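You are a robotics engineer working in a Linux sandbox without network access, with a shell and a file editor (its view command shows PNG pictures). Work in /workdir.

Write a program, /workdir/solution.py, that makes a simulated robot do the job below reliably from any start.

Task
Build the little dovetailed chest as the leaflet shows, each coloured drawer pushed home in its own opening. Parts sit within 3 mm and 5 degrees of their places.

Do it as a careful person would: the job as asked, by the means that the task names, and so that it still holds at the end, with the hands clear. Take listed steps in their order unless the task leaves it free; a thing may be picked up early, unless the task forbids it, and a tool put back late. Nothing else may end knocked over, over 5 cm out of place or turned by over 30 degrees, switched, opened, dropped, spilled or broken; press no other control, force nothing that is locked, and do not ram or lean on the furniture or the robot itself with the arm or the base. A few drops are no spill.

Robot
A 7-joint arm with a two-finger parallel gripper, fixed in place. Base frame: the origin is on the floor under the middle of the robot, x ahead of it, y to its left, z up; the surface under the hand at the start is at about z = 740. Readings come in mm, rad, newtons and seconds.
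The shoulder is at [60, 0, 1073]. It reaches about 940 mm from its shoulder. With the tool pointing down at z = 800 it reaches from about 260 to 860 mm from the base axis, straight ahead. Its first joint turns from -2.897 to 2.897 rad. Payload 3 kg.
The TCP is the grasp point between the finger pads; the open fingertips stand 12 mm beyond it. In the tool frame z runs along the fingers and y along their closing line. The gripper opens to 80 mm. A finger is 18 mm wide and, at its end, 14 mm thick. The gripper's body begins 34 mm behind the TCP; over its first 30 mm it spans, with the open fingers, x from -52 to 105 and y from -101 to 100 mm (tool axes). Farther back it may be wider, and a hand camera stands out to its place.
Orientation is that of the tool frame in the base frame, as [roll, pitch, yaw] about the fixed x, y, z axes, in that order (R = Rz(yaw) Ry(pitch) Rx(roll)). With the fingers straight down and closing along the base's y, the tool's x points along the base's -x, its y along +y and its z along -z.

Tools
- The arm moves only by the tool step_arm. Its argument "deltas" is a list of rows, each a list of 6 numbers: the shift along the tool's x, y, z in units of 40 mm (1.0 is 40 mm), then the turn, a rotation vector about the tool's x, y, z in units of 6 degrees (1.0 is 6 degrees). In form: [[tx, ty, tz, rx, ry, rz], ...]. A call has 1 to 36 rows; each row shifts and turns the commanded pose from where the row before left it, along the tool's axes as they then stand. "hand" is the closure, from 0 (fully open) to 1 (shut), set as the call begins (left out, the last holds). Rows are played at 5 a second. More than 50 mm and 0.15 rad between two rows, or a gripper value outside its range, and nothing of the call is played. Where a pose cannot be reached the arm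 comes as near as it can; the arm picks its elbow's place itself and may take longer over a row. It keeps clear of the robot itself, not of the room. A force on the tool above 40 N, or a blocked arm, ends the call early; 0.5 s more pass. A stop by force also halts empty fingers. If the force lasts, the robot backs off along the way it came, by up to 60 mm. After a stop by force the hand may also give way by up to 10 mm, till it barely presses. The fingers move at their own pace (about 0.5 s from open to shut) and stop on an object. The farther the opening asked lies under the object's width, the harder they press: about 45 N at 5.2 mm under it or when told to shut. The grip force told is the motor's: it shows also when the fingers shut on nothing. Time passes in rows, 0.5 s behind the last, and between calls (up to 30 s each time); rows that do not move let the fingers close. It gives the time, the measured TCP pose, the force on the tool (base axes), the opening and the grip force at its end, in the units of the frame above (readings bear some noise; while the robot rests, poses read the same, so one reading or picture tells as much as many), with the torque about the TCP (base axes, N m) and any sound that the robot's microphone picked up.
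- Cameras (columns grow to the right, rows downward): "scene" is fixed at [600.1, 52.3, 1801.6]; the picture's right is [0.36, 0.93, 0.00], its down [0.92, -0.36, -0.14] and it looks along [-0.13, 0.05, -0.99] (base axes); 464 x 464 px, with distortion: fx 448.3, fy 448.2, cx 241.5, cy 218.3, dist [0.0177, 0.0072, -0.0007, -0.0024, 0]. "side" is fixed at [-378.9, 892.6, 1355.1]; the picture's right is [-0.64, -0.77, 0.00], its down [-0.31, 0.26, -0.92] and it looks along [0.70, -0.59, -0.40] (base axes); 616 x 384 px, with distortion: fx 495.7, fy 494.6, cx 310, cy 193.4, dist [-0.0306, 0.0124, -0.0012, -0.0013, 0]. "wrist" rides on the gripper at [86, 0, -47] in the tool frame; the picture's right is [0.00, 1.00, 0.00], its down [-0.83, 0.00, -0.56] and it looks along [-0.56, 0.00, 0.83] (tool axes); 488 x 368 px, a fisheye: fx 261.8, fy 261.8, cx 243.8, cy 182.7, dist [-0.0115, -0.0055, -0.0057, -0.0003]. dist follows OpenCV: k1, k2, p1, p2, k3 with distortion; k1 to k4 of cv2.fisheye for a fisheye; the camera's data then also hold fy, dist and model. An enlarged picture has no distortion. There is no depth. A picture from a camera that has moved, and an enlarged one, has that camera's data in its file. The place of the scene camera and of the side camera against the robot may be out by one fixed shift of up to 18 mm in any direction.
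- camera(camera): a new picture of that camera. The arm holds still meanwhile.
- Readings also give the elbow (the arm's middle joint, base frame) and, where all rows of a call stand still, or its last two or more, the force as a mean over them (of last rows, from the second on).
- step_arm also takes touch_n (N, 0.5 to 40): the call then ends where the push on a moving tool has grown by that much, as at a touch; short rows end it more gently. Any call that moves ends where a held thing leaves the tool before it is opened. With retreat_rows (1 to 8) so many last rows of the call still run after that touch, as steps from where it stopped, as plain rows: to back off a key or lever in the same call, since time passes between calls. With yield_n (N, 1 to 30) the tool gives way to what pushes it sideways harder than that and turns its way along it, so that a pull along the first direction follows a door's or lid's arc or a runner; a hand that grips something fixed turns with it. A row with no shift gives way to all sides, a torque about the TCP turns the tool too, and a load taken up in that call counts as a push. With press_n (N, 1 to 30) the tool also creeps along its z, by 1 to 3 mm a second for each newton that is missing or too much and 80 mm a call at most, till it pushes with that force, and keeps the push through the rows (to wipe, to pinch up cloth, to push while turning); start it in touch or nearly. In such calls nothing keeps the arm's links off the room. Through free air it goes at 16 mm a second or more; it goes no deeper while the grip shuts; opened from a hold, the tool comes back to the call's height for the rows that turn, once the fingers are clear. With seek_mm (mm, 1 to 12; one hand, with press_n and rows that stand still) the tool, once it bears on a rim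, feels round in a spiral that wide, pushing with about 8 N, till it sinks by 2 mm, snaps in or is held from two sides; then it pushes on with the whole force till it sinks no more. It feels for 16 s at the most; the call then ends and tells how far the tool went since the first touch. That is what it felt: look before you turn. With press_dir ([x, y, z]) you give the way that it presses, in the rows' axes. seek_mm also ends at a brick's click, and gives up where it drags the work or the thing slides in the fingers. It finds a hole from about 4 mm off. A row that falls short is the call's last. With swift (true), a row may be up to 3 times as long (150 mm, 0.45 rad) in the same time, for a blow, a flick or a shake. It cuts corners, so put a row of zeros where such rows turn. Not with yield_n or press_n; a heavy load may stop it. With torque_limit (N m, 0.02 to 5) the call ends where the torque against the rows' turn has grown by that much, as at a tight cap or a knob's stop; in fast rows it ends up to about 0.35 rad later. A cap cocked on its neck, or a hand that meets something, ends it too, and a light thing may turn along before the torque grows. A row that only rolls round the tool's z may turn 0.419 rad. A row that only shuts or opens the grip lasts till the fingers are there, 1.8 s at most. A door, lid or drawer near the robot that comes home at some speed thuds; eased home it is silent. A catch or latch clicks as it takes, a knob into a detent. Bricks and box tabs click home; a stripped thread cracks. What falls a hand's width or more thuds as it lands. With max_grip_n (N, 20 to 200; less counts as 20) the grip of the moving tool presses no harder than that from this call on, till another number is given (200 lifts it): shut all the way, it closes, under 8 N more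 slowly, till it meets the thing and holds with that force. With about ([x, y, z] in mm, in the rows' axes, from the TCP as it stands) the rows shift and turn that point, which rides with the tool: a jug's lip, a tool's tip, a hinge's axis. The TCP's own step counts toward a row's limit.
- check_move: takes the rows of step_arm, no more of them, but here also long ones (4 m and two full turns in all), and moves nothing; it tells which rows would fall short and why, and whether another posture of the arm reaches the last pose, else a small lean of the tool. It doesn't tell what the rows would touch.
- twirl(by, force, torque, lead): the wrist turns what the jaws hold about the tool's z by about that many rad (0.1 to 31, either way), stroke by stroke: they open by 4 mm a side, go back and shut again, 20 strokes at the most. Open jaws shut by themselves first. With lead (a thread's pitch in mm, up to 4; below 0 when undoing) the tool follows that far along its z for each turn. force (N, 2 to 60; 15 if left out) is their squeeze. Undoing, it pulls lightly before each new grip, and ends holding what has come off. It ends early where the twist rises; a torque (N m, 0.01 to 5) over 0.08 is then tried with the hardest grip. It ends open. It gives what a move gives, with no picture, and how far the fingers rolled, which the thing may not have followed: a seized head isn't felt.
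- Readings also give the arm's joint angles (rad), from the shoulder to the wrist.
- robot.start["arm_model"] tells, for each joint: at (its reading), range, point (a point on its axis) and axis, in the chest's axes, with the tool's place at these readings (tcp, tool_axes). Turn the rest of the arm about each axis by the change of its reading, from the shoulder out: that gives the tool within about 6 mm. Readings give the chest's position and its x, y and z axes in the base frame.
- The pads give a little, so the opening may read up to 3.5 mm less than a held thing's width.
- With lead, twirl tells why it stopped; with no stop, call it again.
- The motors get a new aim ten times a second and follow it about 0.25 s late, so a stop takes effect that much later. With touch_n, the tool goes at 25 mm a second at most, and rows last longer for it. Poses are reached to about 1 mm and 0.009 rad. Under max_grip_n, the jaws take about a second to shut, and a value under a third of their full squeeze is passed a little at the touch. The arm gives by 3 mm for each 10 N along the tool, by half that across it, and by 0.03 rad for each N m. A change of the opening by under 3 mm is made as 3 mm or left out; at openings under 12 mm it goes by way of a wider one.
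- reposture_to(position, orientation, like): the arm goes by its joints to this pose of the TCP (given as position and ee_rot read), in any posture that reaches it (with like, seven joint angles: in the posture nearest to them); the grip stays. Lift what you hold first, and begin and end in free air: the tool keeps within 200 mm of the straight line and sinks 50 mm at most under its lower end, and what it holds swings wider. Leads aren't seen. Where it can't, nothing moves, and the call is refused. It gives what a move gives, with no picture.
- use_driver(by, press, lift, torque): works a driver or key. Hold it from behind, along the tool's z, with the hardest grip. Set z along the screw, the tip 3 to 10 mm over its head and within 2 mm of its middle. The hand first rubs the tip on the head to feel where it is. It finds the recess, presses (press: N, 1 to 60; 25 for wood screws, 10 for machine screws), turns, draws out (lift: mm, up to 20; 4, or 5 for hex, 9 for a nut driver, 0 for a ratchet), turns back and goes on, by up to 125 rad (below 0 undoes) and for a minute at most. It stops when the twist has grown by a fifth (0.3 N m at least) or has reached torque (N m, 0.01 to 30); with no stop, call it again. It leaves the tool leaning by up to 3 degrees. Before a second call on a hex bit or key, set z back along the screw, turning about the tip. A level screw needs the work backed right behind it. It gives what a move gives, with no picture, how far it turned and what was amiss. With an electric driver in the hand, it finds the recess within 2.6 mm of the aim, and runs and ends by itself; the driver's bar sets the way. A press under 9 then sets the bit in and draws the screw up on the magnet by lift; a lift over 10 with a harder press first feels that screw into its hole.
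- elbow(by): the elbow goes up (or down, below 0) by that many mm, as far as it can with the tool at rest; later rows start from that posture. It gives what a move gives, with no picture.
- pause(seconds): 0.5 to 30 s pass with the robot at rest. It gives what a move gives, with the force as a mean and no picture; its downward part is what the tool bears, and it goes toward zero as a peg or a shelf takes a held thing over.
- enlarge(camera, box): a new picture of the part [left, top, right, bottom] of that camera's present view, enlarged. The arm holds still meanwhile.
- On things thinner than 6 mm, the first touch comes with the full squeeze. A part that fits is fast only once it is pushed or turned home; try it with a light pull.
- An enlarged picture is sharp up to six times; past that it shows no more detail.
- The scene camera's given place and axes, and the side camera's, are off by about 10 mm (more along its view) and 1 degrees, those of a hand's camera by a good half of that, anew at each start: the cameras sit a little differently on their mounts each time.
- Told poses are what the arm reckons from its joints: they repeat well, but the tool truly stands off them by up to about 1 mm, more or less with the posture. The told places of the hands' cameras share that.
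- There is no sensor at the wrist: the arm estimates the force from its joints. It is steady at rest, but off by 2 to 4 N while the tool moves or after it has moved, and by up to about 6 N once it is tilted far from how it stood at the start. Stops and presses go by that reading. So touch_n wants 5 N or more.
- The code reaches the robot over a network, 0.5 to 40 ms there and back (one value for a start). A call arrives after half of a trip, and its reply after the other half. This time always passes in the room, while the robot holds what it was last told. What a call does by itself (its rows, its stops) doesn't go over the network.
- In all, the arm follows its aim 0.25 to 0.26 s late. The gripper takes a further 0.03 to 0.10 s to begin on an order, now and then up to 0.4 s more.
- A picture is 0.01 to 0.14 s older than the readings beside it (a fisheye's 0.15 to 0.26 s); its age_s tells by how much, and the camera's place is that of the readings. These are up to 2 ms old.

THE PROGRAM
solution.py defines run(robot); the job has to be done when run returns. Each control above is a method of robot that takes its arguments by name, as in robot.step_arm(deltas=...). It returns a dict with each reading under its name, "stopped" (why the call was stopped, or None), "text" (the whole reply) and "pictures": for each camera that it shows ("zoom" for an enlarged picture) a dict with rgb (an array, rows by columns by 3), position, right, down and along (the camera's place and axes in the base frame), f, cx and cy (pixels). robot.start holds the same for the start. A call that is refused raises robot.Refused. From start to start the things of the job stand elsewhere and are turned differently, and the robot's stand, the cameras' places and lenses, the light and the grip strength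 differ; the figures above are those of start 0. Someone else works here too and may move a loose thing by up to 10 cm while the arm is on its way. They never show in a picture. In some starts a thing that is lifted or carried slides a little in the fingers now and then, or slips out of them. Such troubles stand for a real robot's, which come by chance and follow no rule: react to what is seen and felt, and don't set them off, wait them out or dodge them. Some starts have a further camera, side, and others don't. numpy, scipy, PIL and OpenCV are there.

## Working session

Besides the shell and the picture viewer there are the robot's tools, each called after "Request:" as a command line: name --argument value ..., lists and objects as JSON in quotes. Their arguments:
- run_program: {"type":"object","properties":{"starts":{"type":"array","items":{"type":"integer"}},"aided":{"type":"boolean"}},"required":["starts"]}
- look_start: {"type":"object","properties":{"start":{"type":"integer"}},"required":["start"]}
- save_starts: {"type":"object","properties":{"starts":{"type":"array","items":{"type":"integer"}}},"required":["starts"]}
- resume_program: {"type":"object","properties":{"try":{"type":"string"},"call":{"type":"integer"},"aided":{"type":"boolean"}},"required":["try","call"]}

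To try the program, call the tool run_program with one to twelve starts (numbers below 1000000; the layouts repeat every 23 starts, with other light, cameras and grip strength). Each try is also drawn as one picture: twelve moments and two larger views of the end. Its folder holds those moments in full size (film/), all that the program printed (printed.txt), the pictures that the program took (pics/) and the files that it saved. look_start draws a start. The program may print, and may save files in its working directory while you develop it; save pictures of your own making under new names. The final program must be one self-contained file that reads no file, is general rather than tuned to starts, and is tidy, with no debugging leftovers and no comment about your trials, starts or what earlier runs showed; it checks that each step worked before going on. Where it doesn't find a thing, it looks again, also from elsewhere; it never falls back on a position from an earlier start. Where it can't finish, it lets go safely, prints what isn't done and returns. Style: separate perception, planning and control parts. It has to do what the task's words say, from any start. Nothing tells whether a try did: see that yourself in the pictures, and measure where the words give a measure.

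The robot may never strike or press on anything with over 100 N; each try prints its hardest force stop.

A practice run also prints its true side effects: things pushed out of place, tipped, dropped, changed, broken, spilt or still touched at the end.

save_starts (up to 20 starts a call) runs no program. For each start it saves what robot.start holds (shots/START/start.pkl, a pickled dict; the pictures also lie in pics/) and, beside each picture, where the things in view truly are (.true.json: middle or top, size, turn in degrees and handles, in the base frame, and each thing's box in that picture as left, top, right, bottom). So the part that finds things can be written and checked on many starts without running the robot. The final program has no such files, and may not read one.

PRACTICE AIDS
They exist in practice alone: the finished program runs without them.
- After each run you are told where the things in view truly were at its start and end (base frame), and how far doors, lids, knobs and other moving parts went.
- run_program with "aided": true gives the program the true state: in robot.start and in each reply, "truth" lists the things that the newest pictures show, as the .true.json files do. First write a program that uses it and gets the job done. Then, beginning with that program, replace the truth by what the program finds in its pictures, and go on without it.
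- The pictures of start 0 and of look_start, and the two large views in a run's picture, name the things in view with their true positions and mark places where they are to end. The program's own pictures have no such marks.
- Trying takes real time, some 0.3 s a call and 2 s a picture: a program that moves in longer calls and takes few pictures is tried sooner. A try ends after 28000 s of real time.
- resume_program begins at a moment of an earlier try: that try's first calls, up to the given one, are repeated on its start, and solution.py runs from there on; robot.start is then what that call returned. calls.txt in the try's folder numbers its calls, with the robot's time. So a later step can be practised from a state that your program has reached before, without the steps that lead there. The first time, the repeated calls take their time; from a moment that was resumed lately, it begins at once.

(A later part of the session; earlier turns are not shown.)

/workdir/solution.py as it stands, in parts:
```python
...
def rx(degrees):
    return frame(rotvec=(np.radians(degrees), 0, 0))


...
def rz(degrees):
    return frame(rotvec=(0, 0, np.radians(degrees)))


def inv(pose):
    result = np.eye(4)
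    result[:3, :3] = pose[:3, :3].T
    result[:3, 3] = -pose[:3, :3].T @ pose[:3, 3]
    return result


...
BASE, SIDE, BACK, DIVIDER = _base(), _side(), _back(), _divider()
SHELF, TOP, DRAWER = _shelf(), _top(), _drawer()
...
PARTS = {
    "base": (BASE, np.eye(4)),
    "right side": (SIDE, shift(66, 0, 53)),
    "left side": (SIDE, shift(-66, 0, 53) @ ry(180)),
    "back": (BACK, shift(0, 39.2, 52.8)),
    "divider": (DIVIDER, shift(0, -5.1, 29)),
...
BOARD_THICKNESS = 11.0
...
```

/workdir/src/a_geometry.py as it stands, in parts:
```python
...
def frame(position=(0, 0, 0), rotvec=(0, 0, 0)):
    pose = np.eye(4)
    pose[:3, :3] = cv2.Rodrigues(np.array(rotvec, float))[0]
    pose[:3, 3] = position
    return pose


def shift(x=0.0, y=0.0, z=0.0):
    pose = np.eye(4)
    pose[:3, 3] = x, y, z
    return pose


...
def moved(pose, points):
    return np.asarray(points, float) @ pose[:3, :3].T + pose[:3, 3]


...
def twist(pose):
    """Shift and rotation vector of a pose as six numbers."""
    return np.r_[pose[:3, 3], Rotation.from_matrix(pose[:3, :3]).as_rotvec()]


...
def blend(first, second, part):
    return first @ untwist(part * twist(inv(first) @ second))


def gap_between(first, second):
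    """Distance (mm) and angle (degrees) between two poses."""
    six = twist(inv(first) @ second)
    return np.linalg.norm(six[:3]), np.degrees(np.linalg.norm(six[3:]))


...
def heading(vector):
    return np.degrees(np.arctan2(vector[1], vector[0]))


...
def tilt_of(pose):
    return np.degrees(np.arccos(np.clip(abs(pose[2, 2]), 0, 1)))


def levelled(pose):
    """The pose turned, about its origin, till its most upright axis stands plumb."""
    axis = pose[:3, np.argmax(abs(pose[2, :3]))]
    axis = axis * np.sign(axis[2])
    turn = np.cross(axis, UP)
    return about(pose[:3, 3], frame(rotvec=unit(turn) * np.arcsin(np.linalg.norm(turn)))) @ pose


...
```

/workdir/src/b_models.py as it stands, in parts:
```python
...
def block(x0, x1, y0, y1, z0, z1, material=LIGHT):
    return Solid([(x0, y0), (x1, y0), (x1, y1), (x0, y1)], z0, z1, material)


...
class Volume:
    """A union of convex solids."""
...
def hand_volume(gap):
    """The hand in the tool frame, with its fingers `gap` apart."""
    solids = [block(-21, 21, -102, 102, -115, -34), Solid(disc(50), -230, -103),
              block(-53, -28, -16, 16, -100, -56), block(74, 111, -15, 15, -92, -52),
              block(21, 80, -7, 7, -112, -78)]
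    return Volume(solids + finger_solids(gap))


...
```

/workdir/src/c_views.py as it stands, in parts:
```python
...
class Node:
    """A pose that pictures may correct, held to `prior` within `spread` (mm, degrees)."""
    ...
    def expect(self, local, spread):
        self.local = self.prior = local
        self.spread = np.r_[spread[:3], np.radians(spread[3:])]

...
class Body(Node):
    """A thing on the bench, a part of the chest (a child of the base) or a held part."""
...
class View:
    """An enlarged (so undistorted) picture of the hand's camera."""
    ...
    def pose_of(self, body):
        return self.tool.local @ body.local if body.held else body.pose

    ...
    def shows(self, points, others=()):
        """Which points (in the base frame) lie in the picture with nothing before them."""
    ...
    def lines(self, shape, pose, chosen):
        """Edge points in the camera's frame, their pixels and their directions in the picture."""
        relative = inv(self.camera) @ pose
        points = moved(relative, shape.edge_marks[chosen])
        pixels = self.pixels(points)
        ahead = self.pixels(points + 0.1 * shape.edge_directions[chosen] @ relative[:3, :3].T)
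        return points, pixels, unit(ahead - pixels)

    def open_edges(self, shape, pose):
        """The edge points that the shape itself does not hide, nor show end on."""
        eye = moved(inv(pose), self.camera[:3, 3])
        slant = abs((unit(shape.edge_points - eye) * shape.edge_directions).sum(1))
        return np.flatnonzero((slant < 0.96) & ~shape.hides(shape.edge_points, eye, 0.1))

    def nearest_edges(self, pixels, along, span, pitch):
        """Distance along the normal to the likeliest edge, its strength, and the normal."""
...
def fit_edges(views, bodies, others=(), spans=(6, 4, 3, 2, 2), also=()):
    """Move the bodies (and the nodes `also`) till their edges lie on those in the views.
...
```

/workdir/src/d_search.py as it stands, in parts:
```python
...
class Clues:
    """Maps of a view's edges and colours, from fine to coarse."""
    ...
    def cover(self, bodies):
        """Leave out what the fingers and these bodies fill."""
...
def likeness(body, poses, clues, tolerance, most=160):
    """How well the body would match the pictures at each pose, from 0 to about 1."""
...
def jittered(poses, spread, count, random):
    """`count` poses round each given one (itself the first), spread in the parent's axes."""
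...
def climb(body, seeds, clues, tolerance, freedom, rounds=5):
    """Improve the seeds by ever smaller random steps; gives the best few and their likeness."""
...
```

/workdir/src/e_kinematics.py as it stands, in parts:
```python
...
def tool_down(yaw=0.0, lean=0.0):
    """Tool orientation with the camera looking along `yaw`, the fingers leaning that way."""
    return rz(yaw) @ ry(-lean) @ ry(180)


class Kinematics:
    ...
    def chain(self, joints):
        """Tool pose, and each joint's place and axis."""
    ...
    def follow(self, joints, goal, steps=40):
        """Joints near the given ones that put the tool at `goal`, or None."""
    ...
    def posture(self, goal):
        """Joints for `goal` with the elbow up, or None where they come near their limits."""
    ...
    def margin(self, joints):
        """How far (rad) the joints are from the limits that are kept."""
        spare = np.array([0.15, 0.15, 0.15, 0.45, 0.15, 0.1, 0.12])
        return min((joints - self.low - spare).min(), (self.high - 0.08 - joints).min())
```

```bash
cd /workdir && git init -q 2>/dev/null; mv src/e_kinematics.py src/g_kinematics.py; cat > src/e_eye.py <<'E'


# ======================================================================================
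# Perception: the hand's camera, and what is known of the bench
# ======================================================================================

ON_BENCH = (30, 30, 1.0, 0.3, 0.3, 20)
LOOSE = (10, 10, 6, 12, 12, 12)
SEATED = (0.4, 0.3, 0.15, 0.4, 0.4, 0.4)
UNSURE = (3, 3, 3, 3, 3, 3)
RIGID = (0.02,) * 6


class World:
    """The latest known pose of everything on the bench."""

    def __init__(self):
        self.bodies, self.racks = {}, []

    def __getitem__(self, name):
        return self.bodies[name]

    @property
    def chest(self):
        """The base and all that sits in it."""
        base = self["base"]
        return [base] + [body for body in self.bodies.values() if body.parent is base]

    def others(self, *bodies):
        """All that stands on the bench besides these bodies."""
        return [b for b in (*self.bodies.values(), *self.racks) if b not in bodies and not b.held]

    def set_loose(self, body, pose):
        body.parent, body.held = None, False
        body.expect(pose, LOOSE if body.name in PARTS and body.name != "base" else ON_BENCH)

    def set_held(self, body, in_tool):
        body.parent, body.held = Node(np.eye(4), (1.0, 0.3, 1.0, 0.4, 1.0, 0.4)), True
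        body.expect(in_tool, RIGID)

    def set_seated(self, body):
        body.parent, body.held = self["base"], False
        body.expect(PARTS[body.name][1], SEATED)

    def add_rack(self, body):
        """Note the low rails that hold a thin part upright on its board."""
        width = np.where(body.shape.high[:2] < 7, body.shape.high[:2] + 6, body.shape.high[:2])
        rails = Volume([block(-width[0], width[0], -width[1], width[1], 0, BOARD_THICKNESS)])
        pose = levelled(body.pose)
        pose = shift(*pose[:2, 3], TABLE + BOARD_THICKNESS) @ rz(heading(pose[:, 0]))
        self.racks.append(Body(body.name + " rack", rails, pose))


class Eye:
    """Takes enlarged pictures with the hand's camera."""

    def __init__(self, robot, arm):
        self.robot, self.arm, self.tint = robot, arm, None
        lens = robot.start["pictures"]["wrist"]
        self.focal, self.centre = lens["f"], np.array([lens["cx"], lens["cy"]])
        self.size = np.array(lens["rgb"].shape[1::-1])
        camera = frame(lens["position"])
        axes = np.array([lens["right"], lens["down"], lens["along"]]).T
        camera[:3, :3] = Rotation.from_matrix(axes).as_matrix()
        self.mount = Node(inv(arm.pose) @ camera, (5, 5, 5, 0.7, 0.7, 0.7))

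    def look(self, points, margin=8.0):
        """A view that holds these points, with `margin` mm round them."""
        seen = moved(inv(self.arm.pose @ self.mount.local), points)
        depth = np.maximum(seen[:, 2:], 30)
        low = np.clip((seen[:, :2] - margin) / depth, -1.1, 1.0).min(0)
        high = np.clip((seen[:, :2] + margin) / depth, -1.0, 1.1).max(0)
        return self.window((low + high) / 2, max((high - low).max() / 2, 0.16))

    def window(self, middle, half):
        """A view of a square of directions, given as tangents from the camera's axis."""
        corners = middle + half * np.array([[-1, -1], [1, -1], [-1, 1], [1, 1]])
        radii = np.linalg.norm(corners, axis=1, keepdims=True) + 1e-9
        u, v = (self.centre + self.focal * corners * np.arctan(radii) / radii).T
        box = np.array([[max(u[0], u[2]), max(v[0], v[1])], [min(u[1], u[3]), min(v[2], v[3])]])
        box = np.clip(box, [[0, 0], [60, 60]], [self.size - 60, self.size])
        self.arm.steady()
        reply = self.robot.enlarge(camera="wrist", box=[int(round(x)) for x in box.ravel()])
        return View(reply["pictures"]["zoom"], self.arm.pose, round(self.arm.gap), self.mount)

    def clues(self, views, covered=()):
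        clues = [Clues(view, self.tint) for view in views]
        for clue in clues:
            clue.cover(covered)
        return clues


def support(body, views, others=()):
    """The share of the body's visible edges that the views show, and their amount."""
    matched = total = 0.0
    for view in views:
        pose, shape = view.pose_of(body), body.shape
        chosen = view.open_edges(shape, pose)
        chosen = chosen[view.shows(moved(pose, shape.edge_points[chosen]), others)]
        if len(chosen):
            points, pixels, along = view.lines(shape, pose, chosen)
            scale = view.focal / points[:, 2]
            offsets, strength, _ = view.nearest_edges(pixels, along, 3, np.clip(1.5 * scale, 3, 12))
            close = np.exp(-(offsets / np.hypot(1.0, 0.25 * scale)) ** 2)
            matched += (shape.edge_weight[chosen] * np.sqrt(strength) * close).sum()
            total += shape.edge_weight[chosen].sum()
    return matched / (total + 10), total


def settle_on(body, pose, views, others, world):
    """Fit a loose body from `pose` and from its lookalikes; keeps the best and gives its support."""
    results = []
    for turn in body.shape.lookalikes:
        world.set_loose(body, results[0][1] @ turn if results else pose)
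        for view in views:
            view.tool.local = view.tool.prior
        fit_edges(views, [body], others, (4, 3, 2, 2) if results else (8, 6, 4, 3, 2, 2))
        results.append((support(body, views, others)[0], body.local))
    merit, pose = max(results, key=lambda result: result[0])
    world.set_loose(body, pose)
    fit_edges(views, [body], others, (2, 2))
    return merit, sorted(result[0] for result in results)


def nearer_than(body, view, others):
    """The other parts that may stand between the camera and the body."""
    eye = view.camera[:3, 3]
    limit = np.linalg.norm(view.pose_of(body)[:3, 3] - eye)
    return [other for other in others if other.name in PARTS and other.name != "base"
            and np.linalg.norm(view.pose_of(other)[:3, 3] - eye) < limit]


def close_in(body, view, eye, others, tolerance):
    """The pose near the expected one at which the body best matches a view, and its likeness."""
    clues = eye.clues([view], nearer_than(body, view, others))
    freedom = np.array([1, 1, 0.3, 0.1, 0.1, 1] if body.name == "base" else [1, 1, 0.7, 1, 1, 1])
    seeds = jittered(body.pose[None], tolerance * np.r_[1, 1, 1, 1, 1, 1] * freedom, 12,
                     np.random.default_rng(1))
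    poses, scores = climb(body, seeds, clues, tolerance, freedom, 6)
    return poses[0], scores[0]


def calibrate(eye, world, views):
    """Find how the camera sits on the hand from views of the base from several sides."""
    base = world["base"]
    guess, found = base.pose, []
    for view in views:
        world.set_loose(base, guess)
        base.expect(close_in(base, view, eye, (), 9)[0], LOOSE)
        fit_edges([view], [base], (), (8, 6, 4, 3, 2, 2))
        if support(base, [view])[0] > 0.4:
            found.append((view, base.pose))
    if len(found) < 3:
        world.set_loose(base, guess)
        return False
    world.set_loose(base, on_bench(BASE, guess))
    for view, pose in found:
        view.tool.local = base.pose @ inv(pose) @ view.tool.local
    views = [view for view, _ in found]
    fit_edges(views, [base], (), (3,) * 6, [eye.mount])
    settle_on(base, on_bench(BASE, base.pose), views, (), world)
    fit_edges(views, [base], (), (3, 2, 2, 2), [eye.mount])
    return support(base, views)[0] > 0.5


def on_bench(shape, pose):
    """The pose levelled and set down on the bench's top."""
    pose = levelled(pose)
    return shift(0, 0, TABLE - moved(pose, shape.corners)[:, 2].min()) @ pose
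E
cat > src/h_planning.py <<'E'


# ======================================================================================
# Planning: room, grasps and ways
# ======================================================================================

FAR = 40.0


def distance_between(first, first_pose, second, second_pose):
    """The gap between two volumes (never too large, FAR at the most)."""
    least = FAR
    if np.linalg.norm(first_pose[:3, 3] - second_pose[:3, 3]) < first.radius + second.radius + FAR:
        relative = inv(second_pose) @ first_pose
        for one, other, pose in ((first, second, relative), (second, first, inv(relative))):
            points = moved(pose, one.wire)
            points = points[((points > other.low - least) & (points < other.high + least)).all(1)]
            if len(points):
                least = min(least, other.distance(points).min())
    return least


def room_for(volume, pose, obstacles):
    """The gap between a volume and the nearest obstacle."""
    return min([FAR] + [distance_between(volume, pose, body.shape, body.pose) for body in obstacles])


def lowest(volume, pose):
    return moved(pose, volume.corners)[:, 2].min()


def hand_room(tool, gap, obstacles):
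    hand = hand_volume(round(gap))
    return min(room_for(hand, tool, obstacles), lowest(hand, tool) - TABLE)


@dataclass(frozen=True, eq=False)
class Grasp:
    tool: np.ndarray      # in the part's frame
    width: float
    cost: float

    @property
    def opening(self):
        return min(self.width + 14, 80)


def _grasps(shape, width, closing, points, leans, cost=0.0):
    """Grasps from above at these points, closing along x or y, for all the shape's symmetries."""
    grasps = []
    for point, lean, flip in itertools.product(points, leans, (0, 180)):
        tool = shift(*point[:3]) @ tool_down(90 if closing == "x" else 0, lean) @ rz(flip)
        grasp = Grasp(tool, width, cost + point[3] + abs(lean) / 10)
        if distance_between(hand_volume(grasp.opening), tool, shape, np.eye(4)) > 1.8:
            grasps.append(grasp)
    return grasps


@lru_cache(maxsize=None)
def grasps_of(shape):
    """All ways to hold the shape, the best first."""
    fan = (0, 10, -10, 20, -20, 30, -30)
    if shape is SIDE:
        points = [(0, 0, 26, 0), (0, 0, 32, 1.5), *((0, y, 28, 2) for y in (-20, 20)),
                  *((0, y, 28, 3) for y in (-35, 35))]
        grasps = _grasps(shape, 12, "x", points, fan)
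        grasps += [Grasp(rx(180) @ g.tool @ rz(180), g.width, g.cost) for g in grasps]
    elif shape is BACK:
        grasps = _grasps(shape, 6, "y", [(0, 0, 26, 0), (-25, 0, 26, 2), (25, 0, 26, 2)], fan)
    elif shape is DIVIDER:
        points = [(0, -33, 12, 0), (0, -37, 12, 1), (0, -41, 11, 2.5)]
        grasps = _grasps(shape, 6, "x", points, (35, 42, 50, 58))
    elif shape is SHELF:
        grasps = _grasps(shape, 6, "x", [(0, 0, 8, 0), (0, -20, 8, 2)], fan[:5])
    elif shape is TOP:
        grasps = _grasps(shape, 14, "y", [(0, 0, 9.5, 0), (0, 0, 12, 0.5)], fan[:5])
    else:
        grasps = _grasps(shape, 56, "x", [(0, -23, 3, 0)], (0, 8, 15, 22))
        grasps = [Grasp(g.tool, g.width, abs(tilt_of(g.tool) - 13) / 10) for g in grasps
                  if g.tool[1, 0] < 0]
    grasps = [Grasp(s @ g.tool, g.width, g.cost) for g in grasps for s in shape.symmetries]
    return sorted(grasps, key=lambda grasp: grasp.cost)


@dataclass(frozen=True)
class Joint:
    """How a part goes into the chest: along `way` (in the base's frame) by `depth`."""
    way: tuple
    depth: float

    def out(self, distance):
        """The shift that takes a seated part this far back out."""
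        return frame(-distance * np.array(self.way, float))


DOWN, INWARD = (0, 0, -1), (0, 1, 0)
JOINTS = {SIDE: Joint(DOWN, 11.7), BACK: Joint(DOWN, 80), DIVIDER: Joint(DOWN, 4.6),
          SHELF: Joint(INWARD, 81.8), TOP: Joint(DOWN, 11.7), DRAWER: Joint(INWARD, 82)}
STANDOFF = 25.0
BACKOFF = 45.0


def backed(tool, distance=BACKOFF):
    return tool @ shift(0, 0, -distance)


def lifted(tool, height):
    return shift(0, 0, height) @ tool


class Planner:
    """Chooses grasps, places to look from, and ways through the air."""

    def __init__(self, kinematics, world):
        self.arm, self.world = kinematics, world

    def reaches(self, poses):
        """Whether the arm can go through these poses in one posture."""
        joints = self.arm.posture(poses[0])
        for pose in poses[1:]:
            if joints is None or self.arm.margin(joints) <= 0:
                return False
            joints = self.arm.follow(joints, pose)
        return joints is not None and self.arm.margin(joints) > 0

    def is_free(self, poses, gap, obstacles, margin):
        return all(hand_room(pose, gap, obstacles) > margin for pose in poses)

    def can_pick(self, body, grasp):
        tool = body.pose @ grasp.tool
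        if tool[2, 2] > -0.45:
            return False
        poses = [tool, backed(tool, 20), backed(tool), lifted(tool, 30)]
        obstacles = [o for o in self.world.others(body) if o.name != body.name + " rack"]
        return self.is_free(poses, grasp.opening, obstacles, 2.5) and self.reaches(poses)

    def stop_short(self, name, grasp, chest):
        """How far from home the part has to be let go, to keep the hand off the chest."""
        shape, seat = PARTS[name]
        if shape is not DRAWER:
            return 0.0
        for short in np.arange(20, 66, 2.0):
            tool = chest[0].pose @ JOINTS[shape].out(short) @ seat @ grasp.tool
            if hand_room(tool, grasp.opening, chest) > 3.5:
                return short
        return None

    def can_insert(self, name, grasp, chest, obstacles):
        shape, seat = PARTS[name]
        joint, base = JOINTS[shape], chest[0].pose
        if (base @ seat @ grasp.tool)[2, 2] > -0.45:
            return False
        if joint.way == INWARD and (seat @ grasp.tool)[1, 0] > 0:
            return False
        short = self.stop_short(name, grasp, chest)
        if short is None:
            return False
        parts = [base @ joint.out(d) @ seat for d in np.linspace(joint.depth + STANDOFF, short, 4)]
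        poses = [part @ grasp.tool for part in parts]
        poses.append(backed(poses[-1]))
        return (self.is_free(poses, grasp.opening, chest, 2.0)
                and self.is_free(poses, grasp.opening, obstacles, 6.0)
                and all(room_for(shape, part, obstacles) > 4 for part in parts) and self.reaches(poses))

    def grasp_for(self, body, joints):
        """The best grasp that serves both to pick the body up and to put it in its place."""
        chest = self.world.chest
        obstacles = self.world.others(body, *chest)
        found = []
        for grasp in grasps_of(body.shape):
            if found and grasp.cost > found[0][1].cost + 0.3:
                break
            if self.can_pick(body, grasp) and self.can_insert(body.name, grasp, chest, obstacles):
                place = chest[0].pose @ PARTS[body.name][1] @ grasp.tool
                rolls = [joints[6], *(self.arm.posture(p)[6] for p in (body.pose @ grasp.tool, place))]
                found.append((abs(np.diff(rolls)).sum(), grasp))
        return min(found, key=lambda entry: entry[0])[1] if found else None

    def push_for(self, name, chest, obstacles, short=66.0):
        """The tool pose, in the base's frame, with the shut fingers on a closed drawer's knob."""
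        knob = moved(PARTS[name][1], (0, -48, 2))
        for lean in (20, 15, 25, 32):
            tool = frame(knob) @ tool_down(90, lean) @ shift(9, 0, -12)
            poses = [chest[0].pose @ shift(0, -d, 0) @ tool for d in (0, short / 2, short + 12)]
            poses.append(lifted(poses[-1], 30))
            if (self.is_free(poses, 0, [part for part in chest if part.name != name], 2.5)
                    and self.is_free(poses, 0, obstacles, 6) and self.reaches(poses)):
                return tool
        return None

    def viewpoint(self, target, yaws, distance, mount, gap=80.0, leans=(0, 15, -15, 30)):
        """A free tool pose from which the camera looks at `target` along one of the yaws."""
        obstacles = self.world.others()
        for farther, yaw, lean in itertools.product((0, 50), yaws, leans):
            tool = tool_down(yaw, lean)
            camera = tool @ mount
            tool[:3, 3] = target - (distance + farther) * camera[:3, 2] - camera[:3, 3]
            if hand_room(tool, gap, obstacles) > 25 and self.arm.posture(tool) is not None:
                return tool
        return None

    def route(self, start, joints, goal, gap, load=None):
        """Tool poses that lead from `start` to `goal` without touching anything, or None."""
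        obstacles = self.world.others()

        def room(tool):
            carried = FAR if load is None else room_for(load.shape, tool @ load.pose, obstacles)
            return min(hand_room(tool, gap, obstacles), carried)

        def hang(tool):
            bottom = lowest(hand_volume(round(gap)), tool)
            return tool[2, 3] - min(bottom, lowest(load.shape, tool @ load.pose) if load else bottom)

        distance, angle = gap_between(start, goal)
        ceiling = max(moved(o.pose, o.shape.corners)[:, 2].max() for o in obstacles
                      if o.name != "leaflet") + 25 if len(obstacles) > 3 else TABLE + 150
        floors = [ceiling, ceiling + 50, ceiling + 110, ceiling + 170]
        if distance < 130 and angle < 70:
            floors.insert(0, 0)
        ends = np.array([start[:3, 3], goal[:3, 3]])
        slack = np.array([room(start), room(goal)]) - 2.0
        for floor in floors:
            height = floor + max(hang(start), hang(goal))
            up, first = self._raised(start, height, lambda pose: self.arm.follow(joints, pose))
            over, last = self._raised(goal, height, self.arm.posture)
            if first is None or last is None:
                continue
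            count = 1 + int(max(abs(last - first).max() / 0.14, gap_between(up, over)[0] / 42))
            swing = [self.arm.chain(first + (last - first) * k / count)[0] for k in range(1, count)]
            way = [up, *swing, over, goal]
            checks = [blend(a, b, part) for a, b in zip([start] + way, way) for part in (0.5, 1.0)]
            needs = [min(20, (slack + 0.2 * np.linalg.norm(ends - pose[:3, 3], axis=1)).min())
                     for pose in checks]
            if all(room(pose) > need for pose, need in zip(checks, needs)):
                return way
        return None

    @staticmethod
    def _raised(pose, height, solve):
        """The pose lifted towards `height` as far as the arm reaches, with its joints."""
        for part in (1.0, 0.6, 0.3, 0.0):
            higher = lifted(pose, part * max(0.0, height - pose[2, 3]))
            joints = solve(higher)
            if joints is not None:
                break
        return higher, joints
E
cat > src/k_control.py <<'E'


# ======================================================================================
# Control
# ======================================================================================

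class Trouble(Exception):
    """A step did not go as planned."""


class Arm:
    """Moves the tool through poses given in the base frame, and works the fingers."""

    def __init__(self, robot):
        self.robot, self.at_rest = robot, True
        self._note(robot.start)

    def _note(self, reply):
        self.pose = frame(reply["position"])
        self.pose[:3, :3] = Rotation.from_euler("xyz", reply["ee_rot"]).as_matrix()
        self.joints = np.array(reply["joint angles"], float)
        self.force = np.array(reply["contact_force"], float)
        self.gap, self.stopped = reply["finger_gap"], reply["stopped"]

    def glide(self, poses, step=48.0, rest=0, **options):
        """Go through the poses in rows of `step` mm at most; False if the robot stopped early."""
        rows, at = [], self.pose
        for goal in poses:
            distance, angle = gap_between(at, goal)
            count, start = int(np.ceil(max(distance / step, angle / 8.4) - 0.01)), at
            for k in range(count):
                following = blend(start, goal, (k + 1) / count)
                six = twist(inv(at) @ following)
                rows.append([*(six[:3] / 40).tolist(), *(np.degrees(six[3:]) / 6).tolist()])
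                at = following
        rows += [[0.0] * 6] * (rest if rows else max(rest, 1))
        for first in range(0, len(rows), 36):
            self._note(self.robot.step_arm(deltas=rows[first:first + 36], **options))
            if self.stopped:
                break
        self.at_rest = rest >= 2 and not self.stopped
        return not self.stopped

    def reach(self, poses, **options):
        """As `glide`, but it is trouble if the tool does not arrive."""
        self.glide(poses, **options)
        distance, angle = gap_between(self.pose, poses[-1])
        if self.stopped or distance > 4 or angle > 2.5:
            raise Trouble(self.stopped or "the arm fell short")

    def steady(self):
        if not self.at_rest:
            self.glide([], rest=2)

    def repose(self, goal, joints):
        self._note(self.robot.reposture_to(
            position=goal[:3, 3].tolist(), like=joints.tolist(),
            orientation=Rotation.from_matrix(goal[:3, :3]).as_euler("xyz").tolist()))
        self.at_rest = False

    def fingers(self, gap):
        self.glide([], hand=float(np.clip(1 - gap / 80, 0, 1)))

    def line_up(self, goal, way, tip, tolerance=0.15, tries=6):
        """Come to `goal` along `way` till the point `tip` (tool frame) is in line; gives the miss.

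        The joints ignore very small steps, so each correction is made in a short run-up.
        """
        for _ in range(tries):
            error = moved(self.pose, tip) - moved(goal, tip)
            miss = np.linalg.norm(error - np.outer(error @ way, way), axis=1).max()
            if miss < tolerance and abs(error @ way).max() < 1.0:
                break
            self.glide([frame(-4 * way) @ goal, frame(-2 * way) @ goal, goal], 6.0)
        return miss
E
```

```text
(no output)
```

```bash
cd /workdir && ls -la . src dev && cat build.sh && wc -l src/*
```

```text
.:
total 80
drwxr-xr-x 10 agent agent  4096 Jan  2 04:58 .
drwxr-xr-x 22 root  root   4096 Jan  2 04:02 ..
drwxr-xr-x  2 agent agent  4096 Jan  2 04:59 __pycache__
-rwxr-xr-x  1 agent agent   140 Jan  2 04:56 build.sh
drwxr-xr-x  2 agent agent  4096 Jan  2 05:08 dev
-rw-r--r--  1 agent agent   626 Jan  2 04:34 mont.py
drwxr-xr-x  2 agent agent  4096 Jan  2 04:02 pics
drwxr-xr-x 31 agent agent  4096 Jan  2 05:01 runs
drwxr-xr-x 25 agent agent  4096 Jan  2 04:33 shots
-rw-r--r--  1 agent agent 17687 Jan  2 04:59 solution.py
drwxr-xr-x  2 agent agent  4096 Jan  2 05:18 src
drwxr-xr-x  3 agent agent  4096 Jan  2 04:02 start0
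-rw-r--r--  1 agent agent   860 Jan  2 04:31 tr.py
drwxr-xr-x  2 agent agent  4096 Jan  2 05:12 v
-rw-r--r--  1 agent agent  1761 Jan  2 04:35 xlib.py

dev:
total 170544
drwxr-xr-x  2 agent agent      4096 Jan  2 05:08 .
drwxr-xr-x 10 agent agent      4096 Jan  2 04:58 ..
-rw-r--r--  1 agent agent       256 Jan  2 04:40 X0.npy
-rw-r--r--  1 agent agent 174578042 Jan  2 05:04 fitted.pkl
-rw-r--r--  1 agent agent      2061 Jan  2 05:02 lib.py
-rw-r--r--  1 agent agent      1424 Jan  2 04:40 m2.py
-rw-r--r--  1 agent agent      8849 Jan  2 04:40 meas.py
-rw-r--r--  1 agent agent      1043 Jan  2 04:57 t1.py
-rw-r--r--  1 agent agent       521 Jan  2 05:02 t2.py
-rw-r--r--  1 agent agent      1909 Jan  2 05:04 t3.py
-rw-r--r--  1 agent agent      1281 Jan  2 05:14 t4.py
-rw-r--r--  1 agent agent       893 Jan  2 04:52 t_kin.py
-rw-r--r--  1 agent agent      1918 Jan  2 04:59 x_collect.py

src:
total 76
drwxr-xr-x  2 agent agent  4096 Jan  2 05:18 .
drwxr-xr-x 10 agent agent  4096 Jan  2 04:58 ..
-rw-r--r--  1 agent agent  2896 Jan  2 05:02 a_geometry.py
-rw-r--r--  1 agent agent 10948 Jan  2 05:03 b_models.py
-rw-r--r--  1 agent agent  7380 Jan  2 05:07 c_views.py
-rw-r--r--  1 agent agent 12404 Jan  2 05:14 d_search.py
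-rw-r--r--  1 agent agent  7553 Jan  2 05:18 e_eye.py
-rw-r--r--  1 agent agent  3291 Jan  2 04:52 g_kinematics.py
-rw-r--r--  1 agent agent 10907 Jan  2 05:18 h_planning.py
-rw-r--r--  1 agent agent  3186 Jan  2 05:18 k_control.py
#!/bin/bash
# build.sh [dev files...]  -> solution.py
cd /workdir; cat src/[a-s]_*.py "$@" > solution.py; python3 -m py_compile solution.py
  109 src/a_geometry.py
  247 src/b_models.py
  146 src/c_views.py
  236 src/d_search.py
  169 src/e_eye.py
   69 src/g_kinematics.py
  246 src/h_planning.py
   75 src/k_control.py
 1297 total
```

```bash
cd /workdir && cat src/a_geometry.py src/b_models.py
```

```text
"""Build the dovetailed chest and push its four drawers home.

The file runs from the bottom up: geometry and part models, perception, planning, control,
and last the job itself. Lengths are in mm; poses are 4 x 4 matrices.
"""
import itertools
from dataclasses import dataclass
from functools import lru_cache

import cv2
import numpy as np
from scipy.spatial import ConvexHull
from scipy.spatial.transform import Rotation


# ======================================================================================
# Geometry
# ======================================================================================

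UP = np.array([0.0, 0.0, 1.0])


def frame(position=(0, 0, 0), rotvec=(0, 0, 0)):
    pose = np.eye(4)
    pose[:3, :3] = cv2.Rodrigues(np.array(rotvec, float))[0]
    pose[:3, 3] = position
    return pose


def shift(x=0.0, y=0.0, z=0.0):
    pose = np.eye(4)
    pose[:3, 3] = x, y, z
    return pose


def rx(degrees):
    return frame(rotvec=(np.radians(degrees), 0, 0))


def ry(degrees):
    return frame(rotvec=(0, np.radians(degrees), 0))


def rz(degrees):
    return frame(rotvec=(0, 0, np.radians(degrees)))


def inv(pose):
    result = np.eye(4)
    result[:3, :3] = pose[:3, :3].T
    result[:3, 3] = -pose[:3, :3].T @ pose[:3, 3]
    return result


def moved(pose, points):
    return np.asarray(points, float) @ pose[:3, :3].T + pose[:3, 3]


def about(point, motion):
    """The same motion, turning about `point` in place of the origin."""
    return frame(point) @ motion @ frame(-np.asarray(point, float))


def twist(pose):
    """Shift and rotation vector of a pose as six numbers."""
    return np.r_[pose[:3, 3], Rotation.from_matrix(pose[:3, :3]).as_rotvec()]


def untwist(six):
    return frame(six[:3], six[3:])


def blend(first, second, part):
    return first @ untwist(part * twist(inv(first) @ second))


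def gap_between(first, second):
    """Distance (mm) and angle (degrees) between two poses."""
    six = twist(inv(first) @ second)
    return np.linalg.norm(six[:3]), np.degrees(np.linalg.norm(six[3:]))


def unit(vectors):
    return vectors / np.maximum(np.linalg.norm(vectors, axis=-1, keepdims=True), 1e-9)


def heading(vector):
    return np.degrees(np.arctan2(vector[1], vector[0]))


def wrapped(degrees):
    return (degrees + 180.0) % 360.0 - 180.0


def tilt_of(pose):
    return np.degrees(np.arccos(np.clip(abs(pose[2, 2]), 0, 1)))


def levelled(pose):
    """The pose turned, about its origin, till its most upright axis stands plumb."""
    axis = pose[:3, np.argmax(abs(pose[2, :3]))]
    axis = axis * np.sign(axis[2])
    turn = np.cross(axis, UP)
    return about(pose[:3, 3], frame(rotvec=unit(turn) * np.arcsin(np.linalg.norm(turn)))) @ pose


def spaced(indices, most):
    """At most `most` of the indices, evenly spread."""
    return indices[np.linspace(0, len(indices) - 1, min(most, len(indices))).astype(int)]


# ======================================================================================
# Models of the parts and of the hand
# ======================================================================================

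AIR, LIGHT, DARK, PAINT, ROUND, GREY, PAPER = range(7)


class Solid:
    """A convex prism: an outline in x, y between two heights."""

    def __init__(self, outline, low, high, material=LIGHT, pose=np.eye(4)):
        n = len(outline)
        self.corners = moved(pose, [(x, y, z) for z in (low, high) for x, y in outline])
        ring = [(i, (i + 1) % n) for i in range(n)]
        self.edges = ring + [(i + n, j + n) for i, j in ring] + [(i, i + n) for i in range(n)]
        self.planes = np.unique(ConvexHull(self.corners).equations.round(5) + 0.0, axis=0)
        self.material = material

    def wire(self, step=3.0):
        """Points along all its edges."""
        ends = [(self.corners[i], self.corners[j]) for i, j in self.edges]
        return np.vstack([np.linspace(a, b, 2 + int(np.linalg.norm(b - a) / step)) for a, b in ends])


def block(x0, x1, y0, y1, z0, z1, material=LIGHT):
    return Solid([(x0, y0), (x1, y0), (x1, y1), (x0, y1)], z0, z1, material)


def disc(radius, corners=8):
    angles = (np.arange(corners) + 0.5) * 2 * np.pi / corners
    return radius * np.c_[np.cos(angles), np.sin(angles)]


class Volume:
    """A union of convex solids."""

    def __init__(self, solids):
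        self.solids = solids
        most = max(len(s.planes) for s in solids)
        self.planes = np.array([np.resize(s.planes, (most, 4)) for s in solids], np.float32)
        self.corners = np.vstack([s.corners for s in solids])
        self.low, self.high = self.corners.min(0), self.corners.max(0)
        self.radius = np.linalg.norm(self.corners, axis=1).max()
        self.wire = np.unique(np.vstack([s.wire() for s in solids]).round(2), axis=0)

    def _heights(self, points):
        flat = self.planes.reshape(-1, 4)
        heights = flat[:, :3] @ np.asarray(points, np.float32).T + flat[:, 3:]
        return heights.reshape(*self.planes.shape[:2], -1)

    def distance(self, points):
        """Distance of points from the volume: never too large, and below 0 inside it."""
        return self._heights(points).max(1).min(0)

    def material_at(self, points):
        inside = self._heights(points).max(1) <= 0
        return (inside * np.array([s.material for s in self.solids])[:, None]).max(0)

    def hides(self, points, eye, shrink=0.2):
        """Which points lie behind the volume, seen from `eye`."""
        start = self._heights(points) + shrink
        slope = self._heights([eye]) + shrink - start
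        crossing = -start / np.where(abs(slope) < 1e-6, 1e-6, slope)
        entering = slope <= -1e-6
        enter = np.where(entering, crossing, 0).max(1)
        leave = np.where(entering, 1, crossing).min(1)
        return (np.maximum(enter, 0) < np.minimum(leave, 1)).any(0)


class Shape(Volume):
    """A thing's volume, with points along its edges and over its faces.

    `symmetries` are turns that leave it the same, `lookalikes` turns that nearly do.
    """

    def __init__(self, solids, bevels, symmetries=(), lookalikes=(), step=1.5):
        super().__init__(solids)
        self.symmetries = [np.eye(4), *symmetries]
        self.lookalikes = [np.eye(4), *lookalikes]
        self._sample_edges(step, bevels)
        self._sample_faces(3 * step)

    def _sample_edges(self, step, bevels):
        points, directions = [], []
        for solid in self.solids:
            for i, j in solid.edges if solid.material != ROUND else ():
                start, span = solid.corners[i], solid.corners[j] - solid.corners[i]
                length = np.linalg.norm(span)
                count = int((length - 1.0) / step)
                for k in range(count):
                    along = length / 2 + (k - (count - 1) / 2) * step
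                    points.append(start + span * along / length)
                    directions.append(span / length)
        points, directions = np.array(points), np.array(directions)
        # A ring round each point tells a true edge from a seam between two solids.
        across = unit(np.cross(directions, [0.31, 0.53, 0.79]))
        angles = np.arange(72)[:, None] * np.pi / 36 + 0.013
        ring = (across[:, None] * np.cos(angles)
                + np.cross(directions, across)[:, None] * np.sin(angles))
        stuff = self.material_at((points[:, None] + 0.15 * ring).reshape(-1, 3)).reshape(-1, 72)
        air = (stuff == AIR).sum(1)
        mixed = sum((stuff == m).any(1).astype(int) for m in (LIGHT, DARK, PAINT)) > 1
        keep = (air > 3) & ((abs(air - 36) > 5) | mixed)
        kept = np.flatnonzero(keep)
        kept = kept[np.sort(np.unique(points[kept].round(1), axis=0, return_index=True)[1])]
        convex = air[kept] > 41
        outward = unit((ring * (stuff == AIR)[..., None]).sum(1))[kept]
        bevel = np.array([bevels.get(m, 0.0) for m in stuff[kept].max(1)]) * convex
        self.edge_points, self.edge_directions = points[kept], directions[kept]
        self.edge_marks = points[kept] - 0.3 * bevel[:, None] * outward
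        self.edge_weight = np.where(convex, 1.0, np.where(mixed[kept], 0.6, 0.25)) / (1 + bevel ** 2 / 2)

    def _sample_faces(self, step):
        axes = [np.arange(-int(h / step), int(h / step) + 1) * step + c
                for c, h in zip((self.low + self.high) / 2, (self.high - self.low) / 2)]
        grid = np.stack(np.meshgrid(*axes), -1).reshape(-1, 3)
        found = []
        for solid in self.solids:
            for plane in solid.planes:
                height = grid @ plane[:3] + plane[3]
                points = (grid - np.outer(height, plane[:3]))[(height >= -step) & (height < 0)]
                margins = np.sort(points @ solid.planes[:, :3].T + solid.planes[:, 3], axis=1)
                points = points[margins[:, -2] < -0.9]
                if len(points):
                    points = points[self.distance(points + 0.3 * plane[:3]) > 0.1]
                    found += [(*p, *plane[:3], solid.material) for p in points]
        found = np.array(found)
        self.face_points, self.face_normals = found[:, :3], found[:, 3:6]
        self.face_material = found[:, 6].astype(int)


def _tails(low, high):
    """The dovetails at both ends of the base and of the top."""
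    solids = []
    for s in (-1, 1):
        root, end = s * 59.6, s * 72.0
        solids.append(Solid([(root, -12.6), (end, -15), (end, 15), (root, 12.6)], low, high))
        for t in (-1, 1):
            outline = [(root, t * 31.4), (end, t * 29), (end, t * 46), (root, t * 46)]
            solids.append(Solid(outline, low, high))
    return solids


def _base():
    solids = [block(-80, 80, -54, 54, -13, 1, DARK),
              block(-59.6, -3.4, -46, 46, 1, 13), block(3.4, 59.6, -46, 46, 1, 13),
              block(-3.4, 3.4, -46, -40.5, 1, 13), block(-3.4, 3.4, 30.3, 46, 1, 13),
              block(-3.4, 3.4, -40.5, 30.3, 1, 8), *_tails(1, 13)]
    return Shape(solids, {DARK: 1.5}, lookalikes=[rz(180)])


def _side():
    """Its grooved inner face is at -x, the groove for the back panel at +y."""
    solids = [block(-6, 6, -46, 35.8, -40, -3.4, DARK), block(-6, 6, -46, 35.8, 3.4, 40, DARK),
              block(-1, 6, -46, 35.8, -3.4, 3.4, DARK), block(-1, 6, 35.8, 42.6, -40, 40, DARK),
              block(-6, 6, 42.6, 46, -40, 40, DARK)]
    for y, s in itertools.product((-22, 22), (-1, 1)):
        outline = [(-6, y - 9), (6, y - 6.6), (6, y + 6.6), (-6, y + 9)]
        solids.append(Solid(outline, s * 40, s * 51.7, DARK))
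    return Shape(solids, {DARK: 0.4}, lookalikes=[rx(180), ry(180), rz(180)])


def _back():
    return Shape([block(-64.6, 64.6, -3, 3, -39.8, 39.8)], {LIGHT: 0.6},
                 [rx(180), ry(180), rz(180)])


def _divider():
    solids = [block(-3, 3, -40.9, 40.9, -16, 20.6), block(-3, 3, -35, 35, -20.6, -16)]
    return Shape(solids, {LIGHT: 0.6}, [rz(180)], [rx(180)])


def _shelf():
    solids = [block(-64.6, 64.6, -40.9, 40.9, -21.3, -15.3), block(-3, 3, -40.9, 40.9, -15.3, 21.3)]
    return Shape(solids, {LIGHT: 0.6}, [rz(180)])


def _top():
    solids = [block(-59.6, 59.6, -46, 46, -17.5, -5.5), *_tails(-17.5, -5.5),
              block(-28, 28, -7, 7, -5.5, 17.5, DARK)]
    return Shape(solids, {DARK: 3.0}, [rz(180)])


def _drawer():
    """Its painted front and knob are at -y."""
    solids = [block(-28, 28, -34, -26, -18, 18, PAINT),
              block(-28, -24, -26, 48, -18, 18), block(24, 28, -26, 48, -18, 18),
              block(-24, 24, 44, 48, -18, 18), block(-24, 24, -26, 44, -18, -14),
              Solid(disc(4.3), 34, 41, ROUND, rx(90)), Solid(disc(8.0), 41, 48, ROUND, rx(90))]
    return Shape(solids, {LIGHT: 0.7, PAINT: 0.7})


def _board(width, depth):
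    solid = block(-width / 2, width / 2, -depth / 2, depth / 2, -5.5, 5.5, GREY)
    return Shape([solid], {}, [rz(180)], step=4)


def _leaflet():
    """It stands like a tent, with its print towards -y."""
    outline = [(-96.5, -132.5), (96.5, -132.5), (37.5, 132.5)]
    return Shape([Solid(outline, -210, 210, PAPER, rz(90) @ rx(90))], {}, step=6)


@lru_cache(maxsize=None)
def hand_volume(gap):
    """The hand in the tool frame, with its fingers `gap` apart."""
    solids = [block(-21, 21, -102, 102, -115, -34), Solid(disc(50), -230, -103),
              block(-53, -28, -16, 16, -100, -56), block(74, 111, -15, 15, -92, -52),
              block(21, 80, -7, 7, -112, -78)]
    return Volume(solids + finger_solids(gap))


def finger_solids(gap, pad=0.0):
    solids = []
    for s in (-1, 1):
        inner = gap / 2
        tip = [(12, inner - pad), (12, inner + 14), (-9, inner + 15), (-9, inner - pad)]
        shank = [(-9, inner + 6), (-9, inner + 15), (-34, inner + 27), (-34, inner + 1)]
        for outline, half in ((tip, 9.3), (shank, 10.7)):
            solids.append(Solid([(z, s * y) for z, y in outline], -half, half, LIGHT, ry(-90)))
    return solids


BASE, SIDE, BACK, DIVIDER = _base(), _side(), _back(), _divider()
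SHELF, TOP, DRAWER = _shelf(), _top(), _drawer()
FIXTURES = {"leaflet": _leaflet(), "carcase board": _board(250, 300), "drawer board": _board(210, 270)}

# Each part's shape and its place in the finished chest, in the frame of the base:
# x to the right and y to the back as seen from the front, z up.
PARTS = {
    "base": (BASE, np.eye(4)),
    "right side": (SIDE, shift(66, 0, 53)),
    "left side": (SIDE, shift(-66, 0, 53) @ ry(180)),
    "back": (BACK, shift(0, 39.2, 52.8)),
    "divider": (DIVIDER, shift(0, -5.1, 29)),
    "shelf": (SHELF, shift(0, -5.1, 71.1)),
    "top": (TOP, shift(0, 0, 110.5)),
    "red": (DRAWER, shift(-31.5, -12, 31)),
    "yellow": (DRAWER, shift(31.5, -12, 31)),
    "blue": (DRAWER, shift(-31.5, -12, 73.8)),
    "green": (DRAWER, shift(31.5, -12, 73.8)),
}
DRAWERS = ("red", "yellow", "blue", "green")
BOARD_THICKNESS = 11.0
TABLE = 740.0
```

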